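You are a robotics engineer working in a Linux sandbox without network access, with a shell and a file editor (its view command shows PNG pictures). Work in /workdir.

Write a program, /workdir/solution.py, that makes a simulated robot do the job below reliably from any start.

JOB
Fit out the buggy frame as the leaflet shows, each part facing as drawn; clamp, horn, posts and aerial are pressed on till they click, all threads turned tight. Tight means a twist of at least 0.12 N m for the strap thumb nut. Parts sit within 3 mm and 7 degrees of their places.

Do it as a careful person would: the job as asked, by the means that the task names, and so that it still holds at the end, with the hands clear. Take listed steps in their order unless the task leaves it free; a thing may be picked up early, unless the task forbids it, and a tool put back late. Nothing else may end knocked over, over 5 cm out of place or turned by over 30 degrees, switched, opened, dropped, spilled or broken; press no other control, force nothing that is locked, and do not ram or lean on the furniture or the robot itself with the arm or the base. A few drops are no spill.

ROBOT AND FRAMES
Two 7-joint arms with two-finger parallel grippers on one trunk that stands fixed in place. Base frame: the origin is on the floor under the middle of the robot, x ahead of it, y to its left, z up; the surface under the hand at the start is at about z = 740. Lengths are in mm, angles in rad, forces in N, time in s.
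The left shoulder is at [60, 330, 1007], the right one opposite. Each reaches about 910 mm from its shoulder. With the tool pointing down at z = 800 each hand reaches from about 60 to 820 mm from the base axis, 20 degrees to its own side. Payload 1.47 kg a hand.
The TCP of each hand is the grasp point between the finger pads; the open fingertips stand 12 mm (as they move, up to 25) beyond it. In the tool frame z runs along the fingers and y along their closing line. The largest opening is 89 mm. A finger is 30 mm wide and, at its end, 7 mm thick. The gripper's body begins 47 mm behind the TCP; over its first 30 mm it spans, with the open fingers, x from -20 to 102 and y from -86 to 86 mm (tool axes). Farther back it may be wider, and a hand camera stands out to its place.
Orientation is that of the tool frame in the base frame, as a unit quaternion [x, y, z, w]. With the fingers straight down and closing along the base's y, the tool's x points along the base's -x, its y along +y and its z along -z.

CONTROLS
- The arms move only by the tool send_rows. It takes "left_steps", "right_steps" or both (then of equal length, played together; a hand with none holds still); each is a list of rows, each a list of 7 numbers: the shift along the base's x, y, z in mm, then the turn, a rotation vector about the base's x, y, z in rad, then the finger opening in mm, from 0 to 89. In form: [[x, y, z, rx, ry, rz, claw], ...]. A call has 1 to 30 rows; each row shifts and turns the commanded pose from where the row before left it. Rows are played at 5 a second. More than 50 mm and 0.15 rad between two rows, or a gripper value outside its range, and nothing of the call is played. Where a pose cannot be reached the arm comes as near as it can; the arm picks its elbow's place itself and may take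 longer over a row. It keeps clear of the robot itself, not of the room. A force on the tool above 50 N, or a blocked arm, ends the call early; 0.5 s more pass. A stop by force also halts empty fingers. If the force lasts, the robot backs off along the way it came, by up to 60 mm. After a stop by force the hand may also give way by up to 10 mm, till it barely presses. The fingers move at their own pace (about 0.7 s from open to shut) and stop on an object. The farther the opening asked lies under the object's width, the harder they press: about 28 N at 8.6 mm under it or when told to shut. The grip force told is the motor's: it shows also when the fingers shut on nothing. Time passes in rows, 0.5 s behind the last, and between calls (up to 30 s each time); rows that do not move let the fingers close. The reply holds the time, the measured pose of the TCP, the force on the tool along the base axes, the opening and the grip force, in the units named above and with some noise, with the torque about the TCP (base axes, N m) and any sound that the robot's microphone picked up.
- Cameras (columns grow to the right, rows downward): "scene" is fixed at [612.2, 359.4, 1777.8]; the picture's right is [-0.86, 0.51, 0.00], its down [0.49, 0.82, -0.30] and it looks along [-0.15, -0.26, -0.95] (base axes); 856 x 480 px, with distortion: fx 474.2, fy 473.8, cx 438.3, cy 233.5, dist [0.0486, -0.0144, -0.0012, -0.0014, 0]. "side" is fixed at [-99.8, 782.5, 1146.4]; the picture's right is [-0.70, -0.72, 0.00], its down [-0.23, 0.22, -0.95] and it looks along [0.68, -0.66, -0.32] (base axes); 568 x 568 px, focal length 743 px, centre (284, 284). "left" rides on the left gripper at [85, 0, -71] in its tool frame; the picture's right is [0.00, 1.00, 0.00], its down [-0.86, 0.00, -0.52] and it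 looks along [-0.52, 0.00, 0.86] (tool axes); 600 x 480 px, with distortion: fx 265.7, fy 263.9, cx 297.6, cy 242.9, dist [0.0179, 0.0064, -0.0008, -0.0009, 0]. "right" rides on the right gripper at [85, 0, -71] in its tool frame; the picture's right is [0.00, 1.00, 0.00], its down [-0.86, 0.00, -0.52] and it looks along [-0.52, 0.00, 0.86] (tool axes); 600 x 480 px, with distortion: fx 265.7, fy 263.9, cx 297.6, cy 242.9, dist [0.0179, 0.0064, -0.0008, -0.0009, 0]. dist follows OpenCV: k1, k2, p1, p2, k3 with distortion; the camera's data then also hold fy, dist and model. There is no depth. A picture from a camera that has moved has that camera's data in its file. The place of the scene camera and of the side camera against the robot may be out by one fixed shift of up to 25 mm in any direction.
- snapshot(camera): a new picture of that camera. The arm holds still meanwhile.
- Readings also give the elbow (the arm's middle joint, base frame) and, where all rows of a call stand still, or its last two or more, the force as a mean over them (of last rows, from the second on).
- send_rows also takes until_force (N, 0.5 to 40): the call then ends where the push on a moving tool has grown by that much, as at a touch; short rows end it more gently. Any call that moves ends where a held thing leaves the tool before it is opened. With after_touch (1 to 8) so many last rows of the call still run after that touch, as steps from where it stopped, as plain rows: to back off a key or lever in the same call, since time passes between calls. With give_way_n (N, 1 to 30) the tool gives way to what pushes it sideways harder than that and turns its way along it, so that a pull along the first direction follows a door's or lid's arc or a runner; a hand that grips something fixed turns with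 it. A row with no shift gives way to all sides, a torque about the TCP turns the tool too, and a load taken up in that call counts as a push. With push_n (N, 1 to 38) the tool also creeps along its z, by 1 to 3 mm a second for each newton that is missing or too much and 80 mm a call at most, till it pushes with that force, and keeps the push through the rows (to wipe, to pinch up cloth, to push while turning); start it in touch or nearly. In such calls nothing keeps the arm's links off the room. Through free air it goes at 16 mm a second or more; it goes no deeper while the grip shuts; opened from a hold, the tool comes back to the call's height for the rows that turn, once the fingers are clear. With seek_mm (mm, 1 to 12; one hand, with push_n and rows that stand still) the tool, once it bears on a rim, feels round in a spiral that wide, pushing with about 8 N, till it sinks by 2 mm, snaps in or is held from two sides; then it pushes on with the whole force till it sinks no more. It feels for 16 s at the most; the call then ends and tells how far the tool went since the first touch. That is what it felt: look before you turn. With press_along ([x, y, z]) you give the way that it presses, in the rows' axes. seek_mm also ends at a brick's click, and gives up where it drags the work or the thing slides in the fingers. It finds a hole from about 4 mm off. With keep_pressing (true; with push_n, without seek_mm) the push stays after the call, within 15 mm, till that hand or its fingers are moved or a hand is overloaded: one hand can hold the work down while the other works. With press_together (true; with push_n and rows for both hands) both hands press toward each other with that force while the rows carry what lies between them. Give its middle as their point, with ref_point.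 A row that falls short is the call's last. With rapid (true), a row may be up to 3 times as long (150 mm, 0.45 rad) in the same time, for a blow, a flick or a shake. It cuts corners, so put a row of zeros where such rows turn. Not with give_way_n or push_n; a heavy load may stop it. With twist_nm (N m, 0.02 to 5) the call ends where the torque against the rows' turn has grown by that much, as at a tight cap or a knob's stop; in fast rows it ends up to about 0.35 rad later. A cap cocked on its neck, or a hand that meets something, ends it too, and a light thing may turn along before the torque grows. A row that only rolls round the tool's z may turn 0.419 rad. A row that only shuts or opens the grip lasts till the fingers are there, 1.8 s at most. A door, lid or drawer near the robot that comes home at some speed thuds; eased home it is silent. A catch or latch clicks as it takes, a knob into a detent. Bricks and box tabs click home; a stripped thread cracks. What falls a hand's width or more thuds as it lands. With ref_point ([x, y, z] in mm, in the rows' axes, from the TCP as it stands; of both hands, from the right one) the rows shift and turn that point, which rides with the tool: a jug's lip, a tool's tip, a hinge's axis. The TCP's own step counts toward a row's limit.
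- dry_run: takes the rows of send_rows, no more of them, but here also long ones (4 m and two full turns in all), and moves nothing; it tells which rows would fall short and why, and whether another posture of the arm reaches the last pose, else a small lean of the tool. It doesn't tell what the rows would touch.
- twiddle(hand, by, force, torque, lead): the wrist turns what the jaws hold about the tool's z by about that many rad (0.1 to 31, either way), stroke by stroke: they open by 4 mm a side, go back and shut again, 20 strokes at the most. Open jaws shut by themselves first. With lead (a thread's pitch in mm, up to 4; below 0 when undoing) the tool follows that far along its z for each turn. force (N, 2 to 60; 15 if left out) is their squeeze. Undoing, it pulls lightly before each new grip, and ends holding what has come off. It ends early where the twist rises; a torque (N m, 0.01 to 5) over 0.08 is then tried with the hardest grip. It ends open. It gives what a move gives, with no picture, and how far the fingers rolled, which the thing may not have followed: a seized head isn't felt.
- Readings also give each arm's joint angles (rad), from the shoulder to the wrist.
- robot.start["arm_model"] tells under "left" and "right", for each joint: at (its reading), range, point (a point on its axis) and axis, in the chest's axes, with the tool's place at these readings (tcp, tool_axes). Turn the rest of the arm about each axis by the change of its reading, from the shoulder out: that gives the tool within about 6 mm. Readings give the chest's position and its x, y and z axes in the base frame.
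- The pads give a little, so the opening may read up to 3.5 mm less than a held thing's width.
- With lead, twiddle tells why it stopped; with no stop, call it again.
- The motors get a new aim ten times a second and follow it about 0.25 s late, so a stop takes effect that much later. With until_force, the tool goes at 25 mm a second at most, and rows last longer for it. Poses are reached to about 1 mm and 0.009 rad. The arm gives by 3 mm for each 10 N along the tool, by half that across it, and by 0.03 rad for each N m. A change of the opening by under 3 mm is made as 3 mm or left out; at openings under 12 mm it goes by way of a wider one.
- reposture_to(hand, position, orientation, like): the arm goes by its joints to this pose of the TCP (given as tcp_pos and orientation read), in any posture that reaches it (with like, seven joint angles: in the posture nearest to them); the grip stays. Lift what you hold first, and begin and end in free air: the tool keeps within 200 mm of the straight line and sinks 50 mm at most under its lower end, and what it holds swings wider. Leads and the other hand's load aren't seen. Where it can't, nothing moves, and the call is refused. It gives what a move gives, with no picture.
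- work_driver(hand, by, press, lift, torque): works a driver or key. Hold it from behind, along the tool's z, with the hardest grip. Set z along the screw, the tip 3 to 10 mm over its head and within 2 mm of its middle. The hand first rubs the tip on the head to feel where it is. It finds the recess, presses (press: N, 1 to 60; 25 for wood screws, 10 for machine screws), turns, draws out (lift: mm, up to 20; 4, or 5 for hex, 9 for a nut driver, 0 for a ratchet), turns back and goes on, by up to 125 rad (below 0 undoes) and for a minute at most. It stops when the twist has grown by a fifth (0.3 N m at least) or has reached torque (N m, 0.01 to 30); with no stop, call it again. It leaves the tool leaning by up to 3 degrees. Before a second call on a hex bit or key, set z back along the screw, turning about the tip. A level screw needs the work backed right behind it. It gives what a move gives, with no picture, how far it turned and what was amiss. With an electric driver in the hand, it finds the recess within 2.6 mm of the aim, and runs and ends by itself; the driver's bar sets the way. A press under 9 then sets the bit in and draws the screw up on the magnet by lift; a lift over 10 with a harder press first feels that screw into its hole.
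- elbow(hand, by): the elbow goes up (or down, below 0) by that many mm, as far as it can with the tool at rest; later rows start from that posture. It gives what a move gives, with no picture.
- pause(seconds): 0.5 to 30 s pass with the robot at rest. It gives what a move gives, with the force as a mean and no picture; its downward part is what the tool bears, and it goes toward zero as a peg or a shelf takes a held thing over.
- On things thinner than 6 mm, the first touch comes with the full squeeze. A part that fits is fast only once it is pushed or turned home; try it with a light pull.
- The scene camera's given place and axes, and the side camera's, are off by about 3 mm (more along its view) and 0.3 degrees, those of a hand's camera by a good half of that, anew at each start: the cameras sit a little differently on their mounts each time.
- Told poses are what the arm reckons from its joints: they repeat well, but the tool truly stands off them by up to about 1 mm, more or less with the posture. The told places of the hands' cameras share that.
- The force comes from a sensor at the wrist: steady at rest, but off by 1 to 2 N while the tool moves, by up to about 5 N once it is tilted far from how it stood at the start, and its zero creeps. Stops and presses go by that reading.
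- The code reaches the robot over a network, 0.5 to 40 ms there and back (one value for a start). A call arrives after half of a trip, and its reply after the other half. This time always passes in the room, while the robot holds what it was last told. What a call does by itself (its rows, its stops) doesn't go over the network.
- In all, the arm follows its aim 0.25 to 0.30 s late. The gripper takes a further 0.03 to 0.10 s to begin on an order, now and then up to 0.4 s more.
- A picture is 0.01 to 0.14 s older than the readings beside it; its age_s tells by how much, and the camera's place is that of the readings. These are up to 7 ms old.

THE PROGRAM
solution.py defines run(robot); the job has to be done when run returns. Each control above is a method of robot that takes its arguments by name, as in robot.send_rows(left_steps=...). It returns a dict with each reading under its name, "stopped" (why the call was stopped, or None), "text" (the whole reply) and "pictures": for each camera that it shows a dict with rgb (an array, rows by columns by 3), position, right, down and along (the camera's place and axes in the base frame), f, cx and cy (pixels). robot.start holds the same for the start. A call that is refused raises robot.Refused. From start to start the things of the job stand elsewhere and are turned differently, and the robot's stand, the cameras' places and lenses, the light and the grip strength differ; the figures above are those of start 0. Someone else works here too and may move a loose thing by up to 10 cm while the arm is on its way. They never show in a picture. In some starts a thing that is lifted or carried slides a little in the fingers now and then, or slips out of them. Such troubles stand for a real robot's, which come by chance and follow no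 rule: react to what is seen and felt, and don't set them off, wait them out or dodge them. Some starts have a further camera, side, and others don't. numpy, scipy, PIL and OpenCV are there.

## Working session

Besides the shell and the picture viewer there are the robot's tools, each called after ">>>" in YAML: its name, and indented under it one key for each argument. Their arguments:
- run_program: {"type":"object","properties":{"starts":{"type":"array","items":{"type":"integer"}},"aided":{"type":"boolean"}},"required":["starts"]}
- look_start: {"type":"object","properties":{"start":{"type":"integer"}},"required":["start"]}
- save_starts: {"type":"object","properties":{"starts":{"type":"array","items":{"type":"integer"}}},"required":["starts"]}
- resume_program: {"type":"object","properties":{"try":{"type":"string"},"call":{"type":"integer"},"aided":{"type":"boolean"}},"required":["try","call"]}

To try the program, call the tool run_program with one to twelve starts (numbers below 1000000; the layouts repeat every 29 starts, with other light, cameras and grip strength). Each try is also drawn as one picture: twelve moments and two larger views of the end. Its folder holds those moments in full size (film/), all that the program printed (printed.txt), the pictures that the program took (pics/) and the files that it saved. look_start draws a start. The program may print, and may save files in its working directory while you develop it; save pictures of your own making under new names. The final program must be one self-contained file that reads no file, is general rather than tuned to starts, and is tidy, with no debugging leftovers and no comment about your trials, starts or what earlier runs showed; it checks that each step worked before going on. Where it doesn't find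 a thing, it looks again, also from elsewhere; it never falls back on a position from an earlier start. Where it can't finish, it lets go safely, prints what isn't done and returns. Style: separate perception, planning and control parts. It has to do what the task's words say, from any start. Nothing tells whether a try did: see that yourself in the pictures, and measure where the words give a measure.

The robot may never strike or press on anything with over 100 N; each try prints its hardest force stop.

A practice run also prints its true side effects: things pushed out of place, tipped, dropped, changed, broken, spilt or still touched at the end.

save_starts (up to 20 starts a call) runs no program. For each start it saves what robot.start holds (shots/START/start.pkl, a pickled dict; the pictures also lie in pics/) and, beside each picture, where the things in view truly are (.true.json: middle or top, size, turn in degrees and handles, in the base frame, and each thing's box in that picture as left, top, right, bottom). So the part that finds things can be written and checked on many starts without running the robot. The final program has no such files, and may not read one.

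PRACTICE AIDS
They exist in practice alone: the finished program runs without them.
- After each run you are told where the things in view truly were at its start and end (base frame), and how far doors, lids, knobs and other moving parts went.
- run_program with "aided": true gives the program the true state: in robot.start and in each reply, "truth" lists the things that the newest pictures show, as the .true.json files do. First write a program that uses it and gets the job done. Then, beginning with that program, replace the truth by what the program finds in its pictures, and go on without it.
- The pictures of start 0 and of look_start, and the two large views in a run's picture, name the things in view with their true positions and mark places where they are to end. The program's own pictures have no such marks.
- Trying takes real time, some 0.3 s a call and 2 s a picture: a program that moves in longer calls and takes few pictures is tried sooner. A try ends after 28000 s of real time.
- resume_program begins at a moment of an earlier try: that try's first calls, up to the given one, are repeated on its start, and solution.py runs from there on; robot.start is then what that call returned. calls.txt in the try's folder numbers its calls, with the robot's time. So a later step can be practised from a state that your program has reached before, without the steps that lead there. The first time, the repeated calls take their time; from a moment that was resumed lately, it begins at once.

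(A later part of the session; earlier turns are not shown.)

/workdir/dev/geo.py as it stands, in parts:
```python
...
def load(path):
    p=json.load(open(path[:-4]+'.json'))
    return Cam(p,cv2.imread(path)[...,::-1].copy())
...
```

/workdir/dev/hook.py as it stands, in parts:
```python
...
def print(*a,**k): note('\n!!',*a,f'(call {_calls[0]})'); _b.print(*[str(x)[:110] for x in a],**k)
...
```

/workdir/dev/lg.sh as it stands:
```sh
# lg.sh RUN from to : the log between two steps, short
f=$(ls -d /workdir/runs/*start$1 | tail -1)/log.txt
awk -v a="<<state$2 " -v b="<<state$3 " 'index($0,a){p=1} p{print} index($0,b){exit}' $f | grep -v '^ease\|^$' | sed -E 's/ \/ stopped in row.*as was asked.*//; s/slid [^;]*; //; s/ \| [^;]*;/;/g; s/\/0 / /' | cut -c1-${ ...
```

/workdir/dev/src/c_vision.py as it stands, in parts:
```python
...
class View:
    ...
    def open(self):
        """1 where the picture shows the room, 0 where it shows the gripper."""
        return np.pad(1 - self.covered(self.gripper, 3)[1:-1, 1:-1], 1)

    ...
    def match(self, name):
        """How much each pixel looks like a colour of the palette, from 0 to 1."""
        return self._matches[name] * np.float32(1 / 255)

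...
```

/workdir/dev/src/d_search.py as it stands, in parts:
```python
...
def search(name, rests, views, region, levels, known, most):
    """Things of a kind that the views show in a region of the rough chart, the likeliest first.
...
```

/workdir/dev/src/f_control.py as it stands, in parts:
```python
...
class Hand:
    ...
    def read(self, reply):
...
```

```bash
cd /workdir; W=190 bash dev/lg.sh 127 5 6 | sed -E 's/\([0-9]+N [-0-9.]+\) //g' | awk '/^over/{n++; if(n>3) next} !/^over/{n=0} {print}' | cut -c1-170 | head -70
```

```text
<<state5 call 206 clock 329.2 real 367 cpu 44>>
#53 lying 0.62 0.2 0.9 -0.1; TRUE [ 0.2 -0.7  0.4] tilt 90/90 yaw -1.0/-1
== clamp: left w59.6 last False square True cost 14.2 t=354.6 [10, 10] grip 60.0 False
[call 215 send_rows stopped: stopped in row 5 (left hand): the held thing left the tool; the commanded pose is now the measured one]
!! clamp: the clamp slipped out of the fingers (call 215)
#54 hunted clamp [725. 117. 748.] 0.62
#55 #56 studied 0.68 0.9 0.6 -0.0; TRUE [-0.8 -0.5  0.4] tilt 90/90 yaw 3.0/3
#57 lying 0.71 0.3 -1.1 -0.1; TRUE [-1.1  0.6  0.5] tilt 90/90 yaw 3.0/3
== clamp: left w8.1 last False square True cost 16.2 t=381.0 [10, 10] grip 9.6 False
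#58 held 0.62/145 -0.8 0.2 0.0; TRUE [-0.1  1.1  0.5] tilt 90/90 yaw -29.0/3
#59 held 0.52/160 0.1 0.2 -0.0; TRUE [-0.3  1.2  0.1] tilt 90/90 yaw -7.0/-0
put False [ 0.1  0.4 -0. ]
#60 #61 rests 0.6 [-1.  0.  0.] TRUE [ 0.1 -0.5  0.3] tilt 90/90 yaw 1.0/-0
#62 lying 0.65 0.1 -0.1 -0.1; TRUE [ 0.1 -0.4  0.3] tilt 90/90 yaw 1.0/0
== clamp: left w59.6 last True square True cost 9.8 t=411.2 [50, 40] grip 60.0 False
#63 held 0.86/171 -1.6 -0.0 -0.1; TRUE [-0.6 -0.1  1.9] tilt 90/91 yaw 141.0/-180
#64 frame 0.52/154 0.8 3.1 -0.2; held 0.55/177 0.5 -0.2 0.0; TRUE [-1.3 -0.2 -0.6] tilt 1/3 yaw 90.0/90
#65 frame 0.38/69 -0.4 -0.0 -0.0; held 0.56/124 0.2 -0.2 0.0; TRUE [-0.6  0.3  0.2] tilt 2 yaw 89.0/90
#66 frame 0.41/73 0.2 0.1 0.0; held 0.56/125 0.3 -0.1 0.0; TRUE [-0.3  0.  -0. ] tilt 2/1 yaw 89.0/90
over [0.3 0.3] down [0.1 0.  7. ]
over [0.3 0.7] down [0.8 0.8 7.1]
over [-0.1 -1.3] down [ 0.2 -2.3  6.2]
#67 frame 0.61/184 -0.1 -1.2 -0.1; held 0.51/131 0.1 0.1 0.0; TRUE [-0.8  0.2  0.3] tilt 3/1 yaw 88.0/90
#68 frame 0.51/86 -0.1 -0.0 -0.0; held 0.47/81 0.4 -0.1 0.0; TRUE [-0.5 -0.7  0.2] tilt 4/1 yaw 88.0/90
over [0.1 1.1] down [ 1.2 -0.1  7.2]
over [-0.1  1. ] down [0.6 0.7 7. ]
over [ 0.5 -1.1] down [ 0.6 -0.9  6.4]
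!! clamp: the clamp does not go into its seat (call 373)
#69 held 0.37/178 -0.1 0.0 -0.0; TRUE [-0.4 -0.5  0.5] tilt 4/1 yaw 43.0/45
put True [0.5 0.  0. ]
#70 #71 #72 #73 hunted clamp [424. -21. 763.] 0.65
#74 #75 studied 0.55 -0.6 0.2 -0.1; TRUE [-0.6 -1.3  0.4] tilt 0/0 yaw 43.0/43
#76 lying 0.58 -0.4 -1.1 -0.1; TRUE [-0.2 -0.2  0.5] tilt 0/0 yaw 43.0/43
== clamp: left w59.6 last True square True cost 0.9 t=589.8 [0, 0] grip 60.0 False
#77 held 0.65/194 -0.2 -0.0 0.1; TRUE [0.3 0.4 0.9] tilt 0 yaw 43.0/-137
#78 frame 0.61/315 -1.2 -0.4 -0.2; held 0.60/169 0.8 -0.3 0.0; TRUE [-0.6 -0.1  1. ] tilt 0/1 yaw 90.0/-90
#79 frame 0.59/330 -0.0 -0.1 -0.0; held 0.40/163 0.0 -0.1 0.0; TRUE [-0.6  0.   1. ] tilt 1/1 yaw 90.0/-89
over [ 0.7 -0.2] down [-0.2 -1.4  5.1]
over [0.  1.6] down [0.6 0.7 6.9]
over [-0.1 -1. ] down [ 0.  -1.4  4.9]
press [-0.4  0.5 -2.7] [2.2, -2.7, 1.8] False
#80 frame 0.62/462 -0.3 0.4 -0.2; seated 0.58 0.2 1.9 -4.6; TRUE [-0.2  0.4  1.7] tilt 0/0 yaw 91.0/91
#81 seated 0.66 -0.6 -1.0 -3.3; TRUE [ 0.1 -0.5  0.4] tilt 0/0 yaw 91.0/-90
#82 frame 0.64/525 -0.5 -0.9 0.3; TRUE [ 0.1 -0.5  0.4] tilt 0 yaw 91.0/-90
!! clamp: the clamp is not home (call 440)
#83 #84 studied 0.69 -0.0 0.1 0.0; TRUE [ 0.1 -0.5  0.4] tilt 0/0 yaw 91.0/-89
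#85 lying 0.55 0.2 -0.4 -0.0; TRUE [-0.1 -0.2  0.4] tilt 0/0 yaw 91.0/-89
== clamp: left w59.6 last True square True cost 2.2 t=650.6 [0, 0] grip 60.0 False
#86 held 0.67/171 -0.2 -0.2 0.1; TRUE [-0.7  0.2  1.4] tilt 0 yaw 91.0/92
[call 452 send_rows stopped: stopped in row 5 (left hand): the held thing left the tool; the commanded pose is now the measured one]
!! clamp: the clamp slipped out of the fingers (call 452)
#87 #88 #89 #90 #91 #92 #93 #94 #95 #96 #97 #98 #99 #100 
!! clamp: the clamp is not found (call 491)
#101 #102 #103 #104 #105 #106 #107 #108 #109 #110 #111 #112 #113 #114 
!! clamp: the clamp is not found (call 524)
#115 #116 #117 #118 hunted clamp [661. -42. 803.] 0.52
#119 #120 studied 0.66 5.2 18.1 -31.4; TRUE [ 0.9 -0.5  1.3] tilt 18/17 yaw 90.0/91
#121 #122 studied 0.69 0.0 0.0 0.8; TRUE [ 0.8 -0.5  0.5] tilt 18/18 yaw 90.0/91
#123 lying 0.64 0.3 0.4 -0.1; TRUE [ 0.5 -0.9  0.5] tilt 18/18 yaw 90.0/90
== clamp: right w59.6 last True square True cost 2.0 t=841.2 [18, 0] grip 60.0 False
#124 held 0.59/177 -0.4 0.2 0.1; TRUE [-0.1 -1.5  1.1] tilt 18/17 yaw 90.0/-90
#125 frame 0.83/428 -0.9 0.4 0.1; held 0.61/187 -0.4 -0.1 0.0; TRUE [ 0.3 -1.4  1. ] tilt 1/1 yaw 91.0/-89
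#126 frame 0.73/456 -0.1 -0.2 -0.0; held 0.48/189 -0.0 -0.0 0.1; TRUE [-0.  -1.7  1.3] tilt 0 yaw 91.0/-90
over [-0.8 -0.1] down [-0.1  0.4 -0.2]
(20N -1.4 click) (24N -1.6 click) press [ 0.1  0.  -1.6] [-5.2, -1.9, 23.5] True
#127 frame 0.71/510 0.4 0.2 -0.2; TRUE [-0.4 -1.  -0.3] tilt 0 yaw 91.0/-89
<<state6 call 568 clock 870.3 real 784 cpu 85>>
```

```bash
cd /workdir; f() { W=190 bash dev/lg.sh $1 $2 $3 | sed -E 's/\([0-9]+N [-0-9.]+\) //g' | awk '/^over/{n++; if(n>3) next} !/^over/{n=0} {print}' | cut -c1-160; }; f 128 1 2; f 134 5 6;  f 134 9 11 | grep -B3 -A4 missed
```

```text
<<state1 call 72 clock 139.5 real 210 cpu 33>>
#24 lying 0.55 1.1 -3.0 0.0; TRUE [-0.7  3.2 -0.5] tilt 0/0 yaw 76.0/167
== controller: left w34.0 last True square True cost 5.1 t=147.0 [0, 0] grip 32.1 False
#25 held9 0.66/115 -1.4 0.0 6.8; TRUE [0.9 4.1 6.6] tilt 0 yaw 77.0/-13
!! controller: the controller moved in the fingers (call 80)
#26 frame 0.69/715 0.8 0.1 0.2; held 0.59/92 -1.2 -0.0 0.0; TRUE [-5.9 -0.9  7. ] tilt 1 yaw -180.0/90
#27 frame 0.67/694 -0.0 -0.4 -0.1; held 0.62/90 -0.2 -0.0 0.0; TRUE [-6.6 -0.7  7. ] tilt 1/3 yaw -180.0/90
#28 frame 0.66/699 0.4 0.2 -0.0; held 0.60/89 -0.1 -0.0 -0.0; TRUE [-6.6 -0.2  7.3] tilt 2/1 yaw 180.0/90
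#29 frame 0.66/696 -0.2 -0.5 -0.1; held 0.60/89 -0.0 -0.0 -0.0; TRUE [-7.2 -0.9  7.8] tilt 4/1 yaw -180.0/90
over [ 0.2 -0.7] down [ 0.  -0.1 -0.1]
#30 frame 0.72/744 -0.4 -0.2 -0.1; seated 0.00 -0.0 0.0 0.0; TRUE [-3.9 -1.5  2.9] tilt 14/0 yaw 180.0/-90
#31 seated 0.00 -0.0 0.0 0.0; TRUE [-3.9 -1.5  2.9] tilt 14/0 yaw 180.0/-90
!! controller: the controller is not where it was (call 101)
#32 #33 #34 hunted controller [513. -34. 762.] 0.55
#35 #36 studied 0.49 1.0 -0.2 1.5; TRUE [-0.8  0.3 -4.7] tilt 14/12 yaw 180.0/-1
#37 #38 studied 0.48 -0.5 -0.0 -0.0; TRUE [-0.3  0.3 -4.7] tilt 14/12 yaw 180.0/-0
#39 lying 0.51 -0.9 0.0 -0.1; TRUE [ 0.6  0.3 -4.6] tilt 14/12 yaw 180.0/0
== controller: left w32.0 last True square True cost 2.6 t=203.9 [12, 0] grip 32.4 False
#40 held 0.48/308 0.3 -0.8 0.0; TRUE [ 1.3  0.4 -4.8] tilt 14/15 yaw -180.0/1
#41 frame 0.82/563 -0.1 -1.4 0.3; held 0.51/308 0.3 0.0 0.0; TRUE [-1.3  2.3 -3.5] tilt 5/1 yaw -90.0/90
#42 frame 0.77/472 -0.3 0.7 -0.1; held 0.47/286 0.1 0.1 0.0; TRUE [-1.   2.8 -3.8] tilt 5/1 yaw -90.0/90
#43 frame 0.78/475 -0.1 0.0 -0.1; held 0.48/283 0.3 -0.0 0.0; TRUE [-1.2  2.7 -4. ] tilt 5/1 yaw -90.0/90
#44 frame 0.74/501 0.2 -0.2 -0.1; held 0.46/290 0.0 -0.0 0.0; TRUE [-1.4  3.  -3.1] tilt 4/1 yaw -90.0/90
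over [0.1 0.1] down [ 0.1 -0.2 10.7]
over [-0.1 -2.5] down [-0.8 -2.1  4. ]
over [-0.5 -1.1] down [-0.7 -1.   8.6]
#45 frame 0.80/558 -1.5 3.4 -0.1; held 0.60/293 -0.3 0.2 0.0; TRUE [-1.2  2.7 -3.4] tilt 4 yaw -90.0/90
#46 frame 0.74/492 0.1 -0.2 0.0; held 0.55/306 -0.1 0.1 0.0; TRUE [-1.1  2.4 -3.1] tilt 3/1 yaw -90.0/90
#47 frame 0.72/493 -0.1 0.1 0.1; held 0.57/307 -0.2 -0.0 0.0; TRUE [-1.3  2.8 -3.1] tilt 3/1 yaw -90.0/90
#48 frame 0.79/478 -0.1 0.1 -0.1; held 0.59/306 -0.2 0.0 0.0; TRUE [-0.5  2.6 -2.7] tilt 4/1 yaw -90.0/90
over [ 0.2 -0.1] down [ 0.4 -0.6  8.7]
over [ 0.4 -0.8] down [ 0.4 -1.2  8.6]
over [0.1 1. ] down [0.4 0.7 8.8]
!! controller: the controller does not go into its seat (call 252)
#49 held 0.62/316 -1.4 -0.0 0.0; TRUE [ 0.6 -0.  -2.9] tilt 5/1 yaw 180.0/-1
put True [ 0.7 -0.2  4.7]
#50 #51 #52 hunted controller [606. -64. 751.] 0.69
#53 #54 studied 0.57 1.5 0.8 -0.1; TRUE [ 0.3 -0.2 -0.4] tilt 0/0 yaw 179.0/-0
#55 lying 0.73 0.7 -0.3 -0.1; TRUE [-0.4  0.  -0.3] tilt 0/0 yaw 179.0/-1
== controller: right w32.0 last True square True cost 1.8 t=387.6 [0, 0] grip 32.1 False
#56 held 0.71/321 -0.3 -0.1 0.1; TRUE [-0.2  0.1  0.1] tilt 0 yaw 180.0/180
#57 frame 0.55/538 -1.4 0.5 -0.5; held 0.78/295 0.0 0.0 0.2; TRUE [0.5 0.4 0.5] tilt 0/2 yaw 90.0/90
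#58 frame 0.56/478 -0.1 -0.1 -0.0; held 0.74/291 -0.1 -0.0 0.1; TRUE [0.1 0.8 0.4] tilt 2/1 yaw 90.0/90
over [ 0.2 -0.1] down [ 0.5 -0.  -0.4]
#59 frame 0.67/664 -0.6 -0.0 -0.4; seated 0.70 0.5 0.6 -0.1; TRUE [ 0.6 -0.1 -0.2] tilt 0/0 yaw 91.0/-89
<<state2 call 292 clock 409.4 real 435 cpu 49>>
<<state5 call 177 clock 281.6 real 322 cpu 35>>
#44 lying 0.73 -0.3 -0.5 -0.2; TRUE [-1.1  1.   0.4] tilt 90/90 yaw 146.0/146
== clamp: left w59.6 last False square True cost 11.1 t=298.9 [0, 0] grip 60.0 False
#45 held 0.78/182 -0.5 -0.2 0.0; TRUE [-0.8  0.7  0.7] tilt 90/89 yaw 107.0/146
#46 held 0.62/168 -0.2 -0.3 0.1; TRUE [ 0.6 -0.6 -0.4] tilt 92/94 yaw -8.0/0
put True [ 0.  -1.1  1.1]
#47 #48 rests 0.72 [-1. -0. -0.] TRUE [-0.4  0.3  0.3] tilt 90/90 yaw -1.0/-1
#49 lying 0.60 0.5 0.0 -0.1; TRUE [-0.9  0.2  0.4] tilt 90/90 yaw -1.0/-1
== clamp: left w59.6 last True square True cost 9.1 t=330.6 [50, 40] grip 60.0 False
#50 held 0.82/195 0.8 -0.1 0.1; TRUE [-1.  -0.4  0. ] tilt 90/87 yaw -69.0/-1
#51 frame 0.61/191 0.5 -0.8 0.1; held 0.58/130 0.0 -0.2 0.0; TRUE [ 0.6 -0.  -0.1] tilt 3 yaw 90.0/-90
#52 frame 0.27/75 0.1 -0.1 0.1; held 0.42/92 -0.5 -0.1 0.0; TRUE [ 0.1 -0.1  0.2] tilt 3/1 yaw 89.0/-90
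#53 frame 0.33/69 0.2 0.2 0.0; held 0.50/122 0.7 -0.1 0.0; TRUE [ 0.6 -0.4 -0.2] tilt 2/1 yaw 88.0/-91
over [ 0.4 -0.2] down [-0.3 -0.   5.9]
over [0.3 1.1] down [0.6 1.5 6.9]
over [-0.8 -1.5] down [-0.6 -1.1  7.3]
#54 frame 0.69/170 -1.4 0.3 0.0; held 0.66/154 -0.3 0.1 0.0; TRUE [-0.4 -0.6  0.4] tilt 3 yaw 89.0/-90
#55 frame 0.39/74 -0.3 -0.4 0.0; held 0.58/125 0.1 -0.0 0.0; TRUE [ 0.  -0.3  0.5] tilt 3/1 yaw 89.0/-90
over [-0.5  0.4] down [ 0.1 -0.4  5.3]
over [-0.1  0.8] down [ 0.2 -0.1  5. ]
over [-0.1 -1.3] down [ 0.4 -0.7  6.4]
press [-0.7  0.1 -2.7] [-0.1, -1.1, 3.5] False
#56 frame 0.49/131 -1.1 -0.2 -0.4; seated 0.65 -0.1 1.5 -4.2; TRUE [0.1 2.7 1.5] tilt 0/0 yaw 90.0/87
#57 seated 0.72 -0.2 0.7 -2.8; TRUE [0.4 0.5 0.1] tilt 0/2 yaw 90.0/-90
#58 frame 0.60/553 -0.7 2.2 -0.1; TRUE [0.4 0.5 0.1] tilt 0/2 yaw 90.0/-90
!! clamp: the clamp is not home (call 301)
#59 #60 studied 0.72 -0.4 0.4 0.0; TRUE [0.8 0.1 0.1] tilt 0/2 yaw 90.0/-90
#61 lying 0.62 0.1 0.1 -0.1; TRUE [ 0.7 -0.1  0.1] tilt 0/2 yaw 90.0/-90
== clamp: left w59.6 last True square True cost 0.6 t=451.5 [2, 0] grip 60.0 False
#62 held 0.66/160 0.0 -0.4 0.1; TRUE [ 0.  -0.2  0.8] tilt 0/1 yaw 90.0/90
#63 frame 0.61/504 0.2 0.2 0.3; held4.5 0.52/172 -0.7 0.3 1.3; TRUE [-0.2 -1.6  1.2] tilt 1/1 yaw -90.0/-90
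!! clamp: the clamp moved in the fingers (call 314)
#64 frame 0.63/483 -0.0 0.2 -0.2; held 0.50/189 -0.0 0.0 0.1; TRUE [-0.1 -1.1  1.9] tilt 0 yaw -90.0/-90
#65 frame 0.57/480 0.4 0.1 0.0; held 0.35/195 -0.3 0.1 0.0; TRUE [-0.  -1.3  1.9] tilt 0/1 yaw -90.0/-89
#66 frame 0.64/461 -0.4 0.0 0.0; held 0.45/190 -0.0 -0.0 0.0; TRUE [-0.4 -1.5  1.7] tilt 0/1 yaw -90.0/-90
over [0.  0.4] down [ 0.6  0.1 -0. ]
(23N -3.3 click) press [-0.3  0.3 -3.3] [-6.7, 3.2, 22.9] True
#67 frame 0.68/522 0.3 -0.3 0.2; TRUE [ 0.4 -1.1  0. ] tilt 0 yaw -90.0/-89
<<state6 call 337 clock 487.1 real 508 cpu 44>>
#86 #87 rests 0.85 [ 0. -0.  1.] TRUE [ 0.1 -0.5  0.2] tilt 0 yaw 0.0/1
#88 lying 0.89 0.2 -0.2 -0.1; TRUE [-0.2 -0.3  0.3] tilt 0/0 yaw 0.0/1
== nut: left w21.8 last True square True cost 2.3 t=630.4 [0, 0] grip 0.0 False
missed by [0.  0.9 0.7]
!! nut: the fingers missed the nut (call 423)
#89 lying 0.89 0.4 0.1 -0.1; TRUE [0.  0.2 0.2] tilt 0/0 yaw 56.0/-0
== nut: right w21.8 last True square True cost 2.8 t=662.6 [0, 0] grip 22.0 False
#90 held 0.83/69 -0.3 -0.1 0.0; TRUE [-0.5  0.4  0.3] tilt 0/3 yaw 55.0/-30
#91 frame 0.57/427 -0.5 -0.4 0.4; held 0.84/69 -0.1 -0.0 0.0; TRUE [ 0.7 -0.3  0.3] tilt 2/1 yaw -79.0/-164
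```

```bash
cd /workdir; cat start0/pics/000_scene.json | head -c 600; ls shots/0/pics; python3 -c "
import json
d=json.load(open('shots/0/pics/000_scene.true.json')); print({k:v for k,v in d.items() if k!='things'}); 
for t in d['things'][:4]: print(t)"
```

```text
{"position": [612.2, 359.4, 1777.8], "right": [-0.8611, 0.5085, 0.0], "down": [0.4854, 0.822, -0.2978], "along": [-0.1514, -0.2564, -0.9546], "f": 474.2, "cx": 438.3, "cy": 233.5, "fy": 473.8, "dist": [0.0486, -0.0144, -0.0012, -0.0014, 0], "model": "radial", "age_s": 0.045}000_left.json
000_left.png
000_left.true.json
000_right.json
000_right.png
000_right.true.json
000_scene.json
000_scene.png
000_scene.true.json
000_side.json
000_side.png
000_side.true.json
{'time_s': 0.0}
{'name': 'buggy motor', 'centre': [557.0, 420.0, 758.0], 'size': [63.0, 36.0, 36.0], 'yaw': 94.0, 'tilt': 0, 'foot_top_z': [740.0, 776.0], 'box': [459, 378, 487, 412]}
{'name': 'speed controller', 'centre': [462.0, 416.0, 751.0], 'size': [34.0, 32.0, 23.0], 'yaw': 44.0, 'tilt': 0, 'foot_top_z': [740.0, 763.0], 'box': [498, 357, 518, 378]}
{'name': 'receiver', 'centre': [356.0, 371.0, 749.0], 'size': [26.0, 30.0, 18.0], 'yaw': -46.0, 'tilt': 0, 'foot_top_z': [740.0, 758.0], 'box': [531, 313, 547, 330]}
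{'name': 'steering servo', 'centre': [397.0, -137.0, 762.0], 'size': [40.0, 20.0, 44.0], 'yaw': -110.0, 'tilt': 0, 'foot_top_z': [740.0, 783.0], 'box': [399, 131, 410, 154]}
```

```bash
cd /workdir; python3 - <<'EOF'
import re,glob,collections,numpy as np
S=collections.defaultdict(list)
for f in glob.glob('runs/0[23][09]_*/log.txt'):
    L=open(f).read().split('\n')
    for a,b in zip(L,L[1:]):
        m=re.search(r'lying ([\d.]+)/.*TRUE \[([^\]]*)\]',a); n=re.match(r'== ([a-z ]+):',b)
        if m and n: S[n[1]].append((float(m[1]),np.linalg.norm([float(x) for x in m[2].split()])))
for k,v in S.items():
    v=np.array(v); g=v[v[:,1]<2.5,0]; print(k,len(v),'good',np.percentile(g,[0,10,50]).round(2),'bad',v[v[:,1]>=2.5].round(2).tolist())
EOF
grep -h -o "frame [0-9.]*/[0-9]* [^;]*;" runs/030_start135/log.txt | awk '{if ($9>0.8||$9<-0.8) print}' | head; grep -c . runs/030_start135/log.txt; grep -m2 "TRUE" runs/030_start135/log.txt | cut -c1-200
```

```text
servo 21 good [0.59 0.63 0.68] bad [[0.86, 2.56]]
receiver 23 good [0.78 0.79 0.82] bad [[0.62, 6.89], [0.75, 4.08]]
controller 21 good [0.66 0.66 0.71] bad [[0.55, 3.31], [0.51, 4.65]]
motor 34 good [0.42 0.52 0.66] bad [[0.52, 4.54]]
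pack 21 good [0.68 0.69 0.77] bad []
horn 57 good [0.66 0.68 0.76] bad [[0.48, 273.3]]
clamp 28 good [0.55 0.58 0.64] bad [[0.84, 2.93], [0.48, 5.17]]
buffer 14 good [0.79 0.84 0.88] bad []
strap 17 good [0.84 0.88 0.91] bad [[0.74, 12.41]]
brace 14 good [0.83 0.83 0.86] bad []
nut 42 good [0.78 0.87 0.9 ] bad [[0.81, 3.04]]
tall stay 12 good [0.88 0.9  0.93] bad []
short stay 11 good [0.9  0.93 0.94] bad [[0.87, 2.6]]
post 22 good [0.76 0.8  0.83] bad []
frame 0.70/348 0.0 -0.2 0.0 | 0.0 0.0 -0.1;
frame 0.63/472 0.1 -0.0 -0.0 | -0.0 -0.0 -0.1;
frame 0.73/551 -0.3 -0.1 -0.5 | -0.0 -0.1 -0.1;
frame 0.58/513 -0.0 0.3 -0.0 | -0.0 -0.0 -0.0;
frame 0.66/354 -0.5 -0.9 -0.2 | 0.0 -0.0 -0.2;
frame 0.73/345 -0.0 -0.3 -0.0 | -0.0 -0.0 -0.0;
frame 0.76/506 0.1 0.0 0.0 | -0.0 -0.0 -0.1;
frame 0.69/313 0.0 0.4 0.0 | -0.0 0.0 -0.0;
frame 0.79/515 0.3 0.3 0.2 | -0.0 0.0 -0.0;
frame 0.81/502 0.1 -0.1 -0.1 | -0.0 0.0 -0.2;
218
#12 lying 0.74/0 0.5 0.1 -0.0 | -0.0 -0.0 0.4; TRUE [-0.5 -0.8  0.4] tilt 0/0 yaw -88.0/-88
#13 held 0.78/130 0.2 -0.0 -0.0 | -0.4 0.5 -0.1; TRUE [-0.2 -1.1  0. ] tilt 0/1 yaw -87.0/-87
```

```bash
cd /workdir; python3 - <<'EOF'
import re,glob,numpy as np
for f in sorted(glob.glob('runs/030_*/log.txt')):
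    step='S'; out=[]; acc=np.zeros(3)
    for l in open(f):
        for m in re.finditer(r'frame ([\d.]+)/\d+ (\S+) (\S+) (\S+) \| (\S+) (\S+) (\S+);',l):
            if float(m[1])>0.3: acc+=[float(m[2]),float(m[3]),float(m[7])]
        m=re.match(r'<<state(\w+)',l)
        if m:
            if np.abs(acc[:2]).max()>2.5 or abs(acc[2])>1: out.append(f'{m[1]}:{acc.round(1).tolist()}')
            acc[:]=0
    print(f[9:17],*out)
EOF
f() { W=190 bash dev/lg.sh $1 $2 $3 | sed -E 's/\([0-9]+N [-0-9.]+\) //g' | awk '/^over/{n++; if(n>3) next} !/^over/{n=0} {print}' | cut -c1-200; }; f 135 9 11; grep -h "^pull" runs/030*/log.txt; grep -h -o "twiddled.\{0,30\}\|fingers rolled[^/]*" runs/030_start13[0-4]/log.txt | head -40 | tr '\n' ' '
```

```text
start126 10:[-2.0, 3.6, -0.6] 15:[2.7, 2.1, 0.7]
start127
start128 2:[-3.4, 2.1, 0.2]
start129
start130 11:[-2.9, -0.9, 0.5]
start131
start132 11:[-4.1, 1.5, 0.3]
start133 10:[-0.3, -2.6, 0.0] 11:[-1.9, -2.6, 0.8]
start134
start135 10:[-2.0, 5.9, -5.2] 11:[1.4, 2.2, -1.9]
<<state9 call 407 clock 599.6 real 582 cpu 56>>
#93 lying 0.90 -0.2 -0.4 -0.0; TRUE [-0.6 -0.1  0.2] tilt 0/0 yaw 72.0/-1
== nut: left w21.8 last True square True cost 2.6 t=608.8 [0, 0] grip 22.0 False
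#94 held 0.53/78 -0.6 -0.0 0.0; TRUE [-0.7 -0.3 -0. ] tilt 0/1 yaw 72.0/-91
#95 frame 0.69/195 -0.7 0.6 -0.5; held 0.66/71 -0.0 -0.1 0.0; TRUE [-0.9 -1.1  0.6] tilt 1 yaw 42.0/-120
#96 frame 0.60/175 -0.6 -0.1 -0.0; held 0.69/72 0.0 0.0 0.0; TRUE [-0.2 -1.1 -0. ] tilt 0/1 yaw 43.0/-120
#97 frame 0.60/209 0.2 -0.5 -0.0; held 0.69/77 0.0 0.0 0.0; TRUE [-0.6 -0.7 -0.2] tilt 1 yaw 43.0/-120
over [ 0.5 -0.4] down [ 0.2 -0.2  5.9]
pull True -4.2 [-1.6 -1.2  2.5] [ 2.5  3.2 -2.5]
twiddled [-0.2  1.  26.5] fingers rolled: 18.5 / strokes: 7
#98 frame 0.50/396 0.4 0.3 0.1; twiddled [-0.6  1.1 25.4] fingers rolled: 16.581 / strokes: 8 / stopped: the twist at the wrist rose to the torque asked for
#99 frame 0.74/267 -1.3 5.6 -0.2; TRUE [-0.1 -0.4 -0.5] tilt 0 yaw 32.0/-95
<<state10 call 437 clock 777.2 real 800 cpu 58>>
#100 #101 studied 0.79 0.7 -0.9 0.1; TRUE [-0.6  0.5  0.1] tilt 0/0 yaw 173.0/1
#102 lying 0.90 0.5 0.6 0.0; TRUE [-1.1 -0.1  0.1] tilt 0/0 yaw 173.0/0
== nut: right w21.8 last False square True cost 2.8 t=791.6 [0, 0] grip 21.7 True
#103 held 0.80/64 -0.5 -0.1 0.0; TRUE [-1.7 -0.3  0.6] tilt 0 yaw 174.0/-105
#104 held 0.89/65 -0.2 0.0 0.0; TRUE [ 0.3 -0.   0.6] tilt 0/1 yaw -81.0/0
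put True [-0.7  0.4 -0.3]
#105 #106 rests 0.87 [-0. -0.  1.] TRUE [-1.3 -0.4  0.1] tilt 0 yaw -82.0/1
#107 lying 0.90 -0.3 -0.6 -0.0; TRUE [-1.   0.2  0.2] tilt 0/0 yaw -82.0/0
== nut: left w21.8 last True square True cost 1.0 t=823.5 [0, 0] grip 21.3 False
#108 held 0.96/54 -0.8 -0.0 0.0; TRUE [-1.1 -0.2  0.2] tilt 0/1 yaw -81.0/30
#109 frame 0.73/390 0.8 -0.4 0.4; held 0.88/50 -0.0 0.1 -0.0; TRUE [-0.5 -0.   0.5] tilt 1 yaw -99.0/13
#110 frame 0.70/324 -0.1 0.2 0.0; held 0.92/51 -0.0 -0.1 -0.0; TRUE [-0.8 -0.3 -0.2] tilt 0/1 yaw -99.0/12
#111 frame 0.72/371 0.4 0.1 -0.0; held 0.96/53 0.0 -0.0 -0.0; TRUE [-1.1 -0.6 -0.4] tilt 0 yaw -99.0/13
over [ 0.2 -0.1] down [ 0.1 -0.1  4. ]
pull True -6.2 [0. 0. 0.] [ 0.   0.6 -0.6]
twiddled [-1.6  0.1 25.3] fingers rolled: 18.5 / strokes: 7
#112 frame 0.55/249 -1.4 2.5 0.3; twiddled [ 1.1 -0.3 24.6] fingers rolled: 17.436 / strokes: 8
#113 frame 0.66/373 2.1 -0.4 -0.4; twiddled [-0.1  0.3 27.7] fingers rolled: 0.192 / strokes: 2 / stopped: the twist at the wrist rose to the torque asked for
#114 frame 0.68/425 -0.4 0.2 -0.3; TRUE [-0.2  0.1 -0.4] tilt 0 yaw -113.0/-97
<<state11 call 491 clock 1004.2 real 1059 cpu 63>>
pull True -6.0 [-1.3 -0.9 -0.1] [-1.  -0.6 -0.3]
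pull True -4.8 [-1.3 -1.   1.3] [-1.  -2.3 -2. ]
pull True -7.2 [-1.1 -0.4  0.2] [-1.7 -0.6 -0.5]
pull True -7.2 [-0.5 -0.2  0. ] [ 0.4 -2.  -0.6]
pull True -3.4 [0.  0.8 2. ] [ 0.7 -2.3 -0.1]
pull True -8.2 [0.4 0.2 0.1] [ 1.3  0.9 -0.3]
pull True -8.2 [0.7 0.6 0.5] [-1.1 -0.8 -0.4]
pull True -7.7 [0.  1.7 0.4] [-0.6  0.9 -0.3]
pull True -6.4 [-0.9 -0.5  1. ] [-2.8 -1.  -0.7]
pull True -7.3 [-1.  -0.4 -0.2] [-0.6 -0.4 -0.4]
pull True -6.5 [-1.  -1.1 -0.1] [-3.3 -1.4 -0.2]
pull True -6.5 [-1.2 -0.2 -0.1] [-2.9 -2.6 -0.6]
pull True -7.1 [-0.6  0.1  0. ] [-1.5 -0.8 -0.5]
pull True -5.8 [-1.2 -0.5 -0.1] [-2.5 -2.5 -0.3]
pull True -4.2 [-1.6 -1.2  2.5] [ 2.5  3.2 -2.5]
pull True -6.2 [0. 0. 0.] [ 0.   0.6 -0.6]
twiddled [ 0.4  1.6 33.6] fingers roll twiddled [-1.6  0.7 26.2] fingers roll twiddled [ 0.4  1.5 30.9] fingers roll twiddled [-1.5  0.5 25.9] fingers roll twiddled [-1.8 -1.  27. ] fingers roll twiddled [-1.2 -1.2 25.3] fingers roll twiddled [ 0.7 -0.  27.9] fingers roll twiddled [-1.4 -2.1 30.6] fingers roll twiddled [-0.9  0.3 25.8] fingers roll twiddled [ 0.3  0.6 27.8] fingers roll twiddled [-1.5 -1.6 26.2] fingers roll twiddled [ 0.3 -2.1 26.5] fingers roll twiddled [-0.8  0.1 28.1] fingers roll twiddled [-1.9 -2.9 33.3] fingers roll twiddled [-0.9  0.3 25.6] fingers roll twiddled [-0.6 -0.9 25.3] fingers roll twiddled [-1.3 -0.8 26.4] fingers roll twiddled [-0.8  0.2 25.3] fingers roll twiddled [ 0.1 -0.7 26.6] fingers roll twiddled [-3.7 -1.5 30.7] fingers roll twiddled [ 1.  -1.3 25.9] fingers roll 
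```

```bash
cd /workdir; python3 - <<'EOF'
import re,glob,numpy as np
for f in sorted(glob.glob('runs/030_*/log.txt')):
    out=[]
    for l in open(f):
        if m:=re.search(r'down \[(.*)\]',l): down=m[1].split()[-1]
        if l.startswith('pull'): out.append(f'\n   down {down}')
        if m:=re.search(r'twiddled \[(.*?)\] fingers rolled: ([-\d.]+) / strokes: (\d+)(.*)',l): out.append(f'{m[1].split()[-1]}|{float(m[2]):.1f}/{m[3]}'+('T' if 'torque' in m[4] else m[4][:60]))
    print(f[9:17],*out)
EOF
grep -h "^== \(clamp\|post\|aerial\|tall\|short\|motor\)" runs/030*/log.txt | sed -E 's/ t=[0-9.]+//; s/square //; s/last //' | sort | cut -c4-70 | awk '{printf "%s | ", $0; if (NR%2==0) print ""}'
```

```text
start126 
   down 4.3 29.8|19.4/7 25.2|14.8/7T 
   down 5.8 26.2|19.4/7 25.3|16.0/8T
start127 
   down 4.8 27.4|16.4/6 24.5|18.7/7 27.|0.3/2T 
   down 5.1 27.6|17.1/6 25.7|14.0/7 27.4|3.8/4T
start128
start129 
   down 4.2 27.5|18.7/7 25.3|16.6/8T 
   down 4.9 30.2|19.4/7 25.|16.2/8T
start130 
   down 5.1 33.6|17.5/7 26.2|17.5/8T 
   down 5.1 30.9|18.9/7 25.9|16.4/8T
start131
start132 
   down 4.2 27.|19.0/7 25.3|14.6/7 27.9|1.1/3T 
   down 5.2 30.6|16.4/6 25.8|18.7/7 27.8|0.3/2T
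start133 
   down 4.9 26.2|16.1/6 26.5|18.7/7 28.1|0.5/2T 
   down 5.6 33.3|10.4/8 25.6|15.4/6 25.3|9.5/6T
start134 
   down 4.5 26.4|16.4/6 25.3|14.1/7 26.6|3.8/4T 
   down 5.2 30.7|16.1/6 25.9|18.4/8T
start135 
   down 5.9 26.5|18.5/7 25.4|16.6/8T 
   down 4. 25.3|18.5/7 24.6|17.4/8 27.7|0.2/2T
aerial: right w3.0 True True cost 4.4 [20, 20] grip 3.0 False | aerial: right w3.0 True True cost 4.4 [20, 20] grip 3.1 False | 
aerial: right w3.0 True True cost 4.4 [20, 20] grip 3.3 False | aerial: right w3.0 True True cost 4.4 [20, 20] grip 3.3 False | 
aerial: right w3.0 True True cost 4.5 [20, 20] grip 3.2 False | aerial: right w3.0 True True cost 4.5 [20, 20] grip 3.2 False | 
aerial: right w3.0 True True cost 4.6 [20, 20] grip 3.2 False | aerial: right w3.0 True True cost 4.6 [20, 20] grip 3.2 False | 
clamp: left w59.6 False True cost 11.1 [0, 0] grip 60.0 False | clamp: left w59.6 False True cost 14.2 [10, 10] grip 60.0 False | 
clamp: left w59.6 False True cost 6.9 [20, 70] grip 60.0 False | clamp: left w59.6 True True cost -0.1 [0, 0] grip 60.0 False | 
clamp: left w59.6 True True cost 0.0 [0, 0] grip 60.0 False | clamp: left w59.6 True True cost 0.6 [2, 0] grip 60.0 False | 
clamp: left w59.6 True True cost 0.9 [0, 0] grip 60.0 False | clamp: left w59.6 True True cost 2.2 [0, 0] grip 60.0 False | 
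clamp: left w59.6 True True cost 9.0 [40, 50] grip 60.1 False | clamp: left w59.6 True True cost 9.1 [50, 40] grip 60.0 False | 
clamp: left w59.6 True True cost 9.2 [50, 40] grip 60.0 False | clamp: left w59.6 True True cost 9.4 [50, 40] grip 60.0 False | 
clamp: left w59.6 True True cost 9.8 [50, 40] grip 60.0 False | clamp: left w59.6 True True cost 9.8 [60, 30] grip 59.9 False | 
clamp: left w65.9 False False cost 7.9 [25, 25] grip 46.7 False | clamp: left w8.1 False True cost 16.2 [10, 10] grip 9.6 False | 
clamp: right w59.6 True True cost 2.0 [18, 0] grip 60.0 False | clamp: right w59.6 True True cost 9.6 [40, 50] grip 60.1 False | 
motor: left w36.0 False True cost 3.3 [1, 10] grip 35.6 False | motor: left w36.0 True True cost 1.1 [0, 0] grip 35.1 False | 
motor: left w36.0 True True cost 1.1 [0, 0] grip 35.2 False | motor: left w36.0 True True cost 1.1 [0, 0] grip 35.3 False | 
motor: left w36.0 True True cost 1.1 [0, 0] grip 35.6 False | motor: left w36.0 True True cost 1.2 [0, 0] grip 35.1 False | 
motor: left w36.0 True True cost 1.2 [0, 0] grip 35.1 False | motor: left w36.0 True True cost 1.2 [0, 0] grip 35.9 False | 
motor: left w36.0 True True cost 1.3 [0, 0] grip 35.1 False | motor: left w36.0 True True cost 1.3 [0, 0] grip 35.5 False | 
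motor: left w36.0 True True cost 1.4 [0, 0] grip 35.6 False | motor: left w36.0 True True cost 1.5 [0, 0] grip 35.1 False | 
motor: left w36.0 True True cost 1.9 [0, 0] grip 35.7 False | motor: left w36.0 True True cost 12.2 [25, 20] grip 35.5 False | 
motor: left w36.0 True True cost 2.0 [0, 0] grip 35.7 False | motor: left w36.0 True True cost 2.2 [0, 0] grip 35.1 False | 
motor: left w36.0 True True cost 2.2 [0, 0] grip 35.2 False | motor: left w36.0 True True cost 3.0 [0, 0] grip 36.1 False | 
motor: left w36.0 True True cost 6.0 [10, 10] grip 35.9 False | post: right w6.9 True True cost -0.0 [0, 0] grip 6.8 False | 
post: right w6.9 True True cost -0.0 [0, 0] grip 6.8 False | post: right w6.9 True True cost -0.0 [0, 0] grip 6.8 False | 
post: right w6.9 True True cost -0.0 [0, 0] grip 6.8 False | post: right w6.9 True True cost -0.1 [0, 0] grip 6.7 False | 
post: right w6.9 True True cost -0.2 [0, 0] grip 6.7 False | post: right w6.9 True True cost -0.2 [0, 0] grip 6.8 False | 
post: right w6.9 True True cost -0.2 [0, 0] grip 6.8 False | post: right w6.9 True True cost -0.2 [0, 0] grip 6.8 False | 
post: right w6.9 True True cost -0.2 [0, 0] grip 6.8 False | post: right w6.9 True True cost -0.2 [0, 0] grip 6.8 False | 
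post: right w6.9 True True cost -0.2 [0, 0] grip 6.8 False | post: right w6.9 True True cost -0.2 [0, 0] grip 6.8 False | 
post: right w6.9 True True cost -0.2 [0, 0] grip 6.8 False | post: right w6.9 True True cost -0.2 [0, 0] grip 6.8 False | 
post: right w6.9 True True cost -0.2 [0, 0] grip 6.8 False | short stay: right w5.0 True True cost -0.1 [0, 0] grip 4.8 False | 
short stay: right w5.0 True True cost -0.2 [0, 0] grip 4.8 False | short stay: right w5.0 True True cost 0.5 [0, 0] grip 4.8 False | 
short stay: right w5.0 True True cost 0.8 [0, 0] grip 4.8 False | short stay: right w5.0 True True cost 0.8 [0, 0] grip 4.8 False | 
short stay: right w5.0 True True cost 0.8 [0, 0] grip 4.9 False | short stay: right w5.0 True True cost 0.9 [0, 0] grip 4.7 False | 
short stay: right w5.0 True True cost 1.6 [0, 0] grip 4.8 False | tall stay: right w5.0 True True cost -0.2 [0, 0] grip 4.8 False | 
tall stay: right w5.0 True True cost -0.2 [0, 0] grip 4.8 False | tall stay: right w5.0 True True cost 0.5 [0, 0] grip 4.7 False | 
tall stay: right w5.0 True True cost 0.8 [0, 0] grip 4.9 False | tall stay: right w5.0 True True cost 1.3 [0, 0] grip 4.8 False | 
tall stay: right w5.0 True True cost 1.8 [0, 0] grip 4.8 False | tall stay: right w5.0 True True cost 2.6 [10, 10] grip 4.8 False | 
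tall stay: right w5.0 True True cost 6.5 [20, 20] grip 4.8 False | 
```

```bash
cd /workdir; ls runs/030_start135/film runs/030_start135/pics | head -30 | tr '\n' ' '; cat runs/030_start135/printed.txt | head; python3 - <<'EOF'
import pickle,glob
for f in sorted(glob.glob('runs/0[23][09]_*/looks.pkl')):
    L=pickle.load(open(f,'rb'))[0]
    out=[]
    for name in ('tall blue damper stay','short red damper stay'):
        s=[t['tilt'] for l in L for t in l['truth'] if t['name']==name]
        r=[x for i,x in enumerate(s) if i==0 or x!=s[i-1]]
        out.append(r)
    print(f[5:17],out)
EOF
```

```text
runs/030_start135/film: 00_0s.png 01_40s.png 02_88s.png 03_128s.png 04_179s.png 05_230s.png 06_316s.png 07_393s.png 08_550s.png 09_909s.png 10_1039s.png 11_1156s.png  runs/030_start135/pics: 000_left.json 000_left.png 000_right.json 000_right.png 000_scene.json 000_scene.png 000_side.json 000_side.png 007_left.json 007_left.png 009_left.json 009_left.png 011_left.json 011_left.png 014_left.json motor: the motor is not home
strap: the fingers missed the strap
All parts are fitted.
020_start0/l [[0], [0]]
029_start116 [[0], [0]]
029_start117 [[0], [0]]
029_start118 [[0], [0]]
029_start119 [[0], [0]]
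029_start120 [[0, 1, 0], [0, 1, 2, 0]]
029_start121 [[0], [0]]
029_start122 [[0, 1, 0, 2, 0, 7, 5, 0, 1, 4, 0, 7], [0]]
029_start123 [[0], [0]]
029_start124 [[0, 1, 0, 7], [0, 1, 0]]
029_start125 [[0], [0]]
030_start126 [[0, 2, 0], [0, 1, 0]]
030_start127 [[0, 1, 0], [0, 1, 0]]
030_start128 [[0], [0]]
030_start129 [[0, 1, 0], [0, 1, 0]]
030_start130 [[0, 1, 0], [0, 1, 0]]
030_start131 [[0], [0]]
030_start132 [[0, 1, 0], [0, 1, 0]]
030_start133 [[0, 1, 2, 0], [0, 1, 0]]
030_start134 [[0, 1, 0], [0, 1, 0]]
030_start135 [[0, 1, 0], [0, 1, 0]]
```

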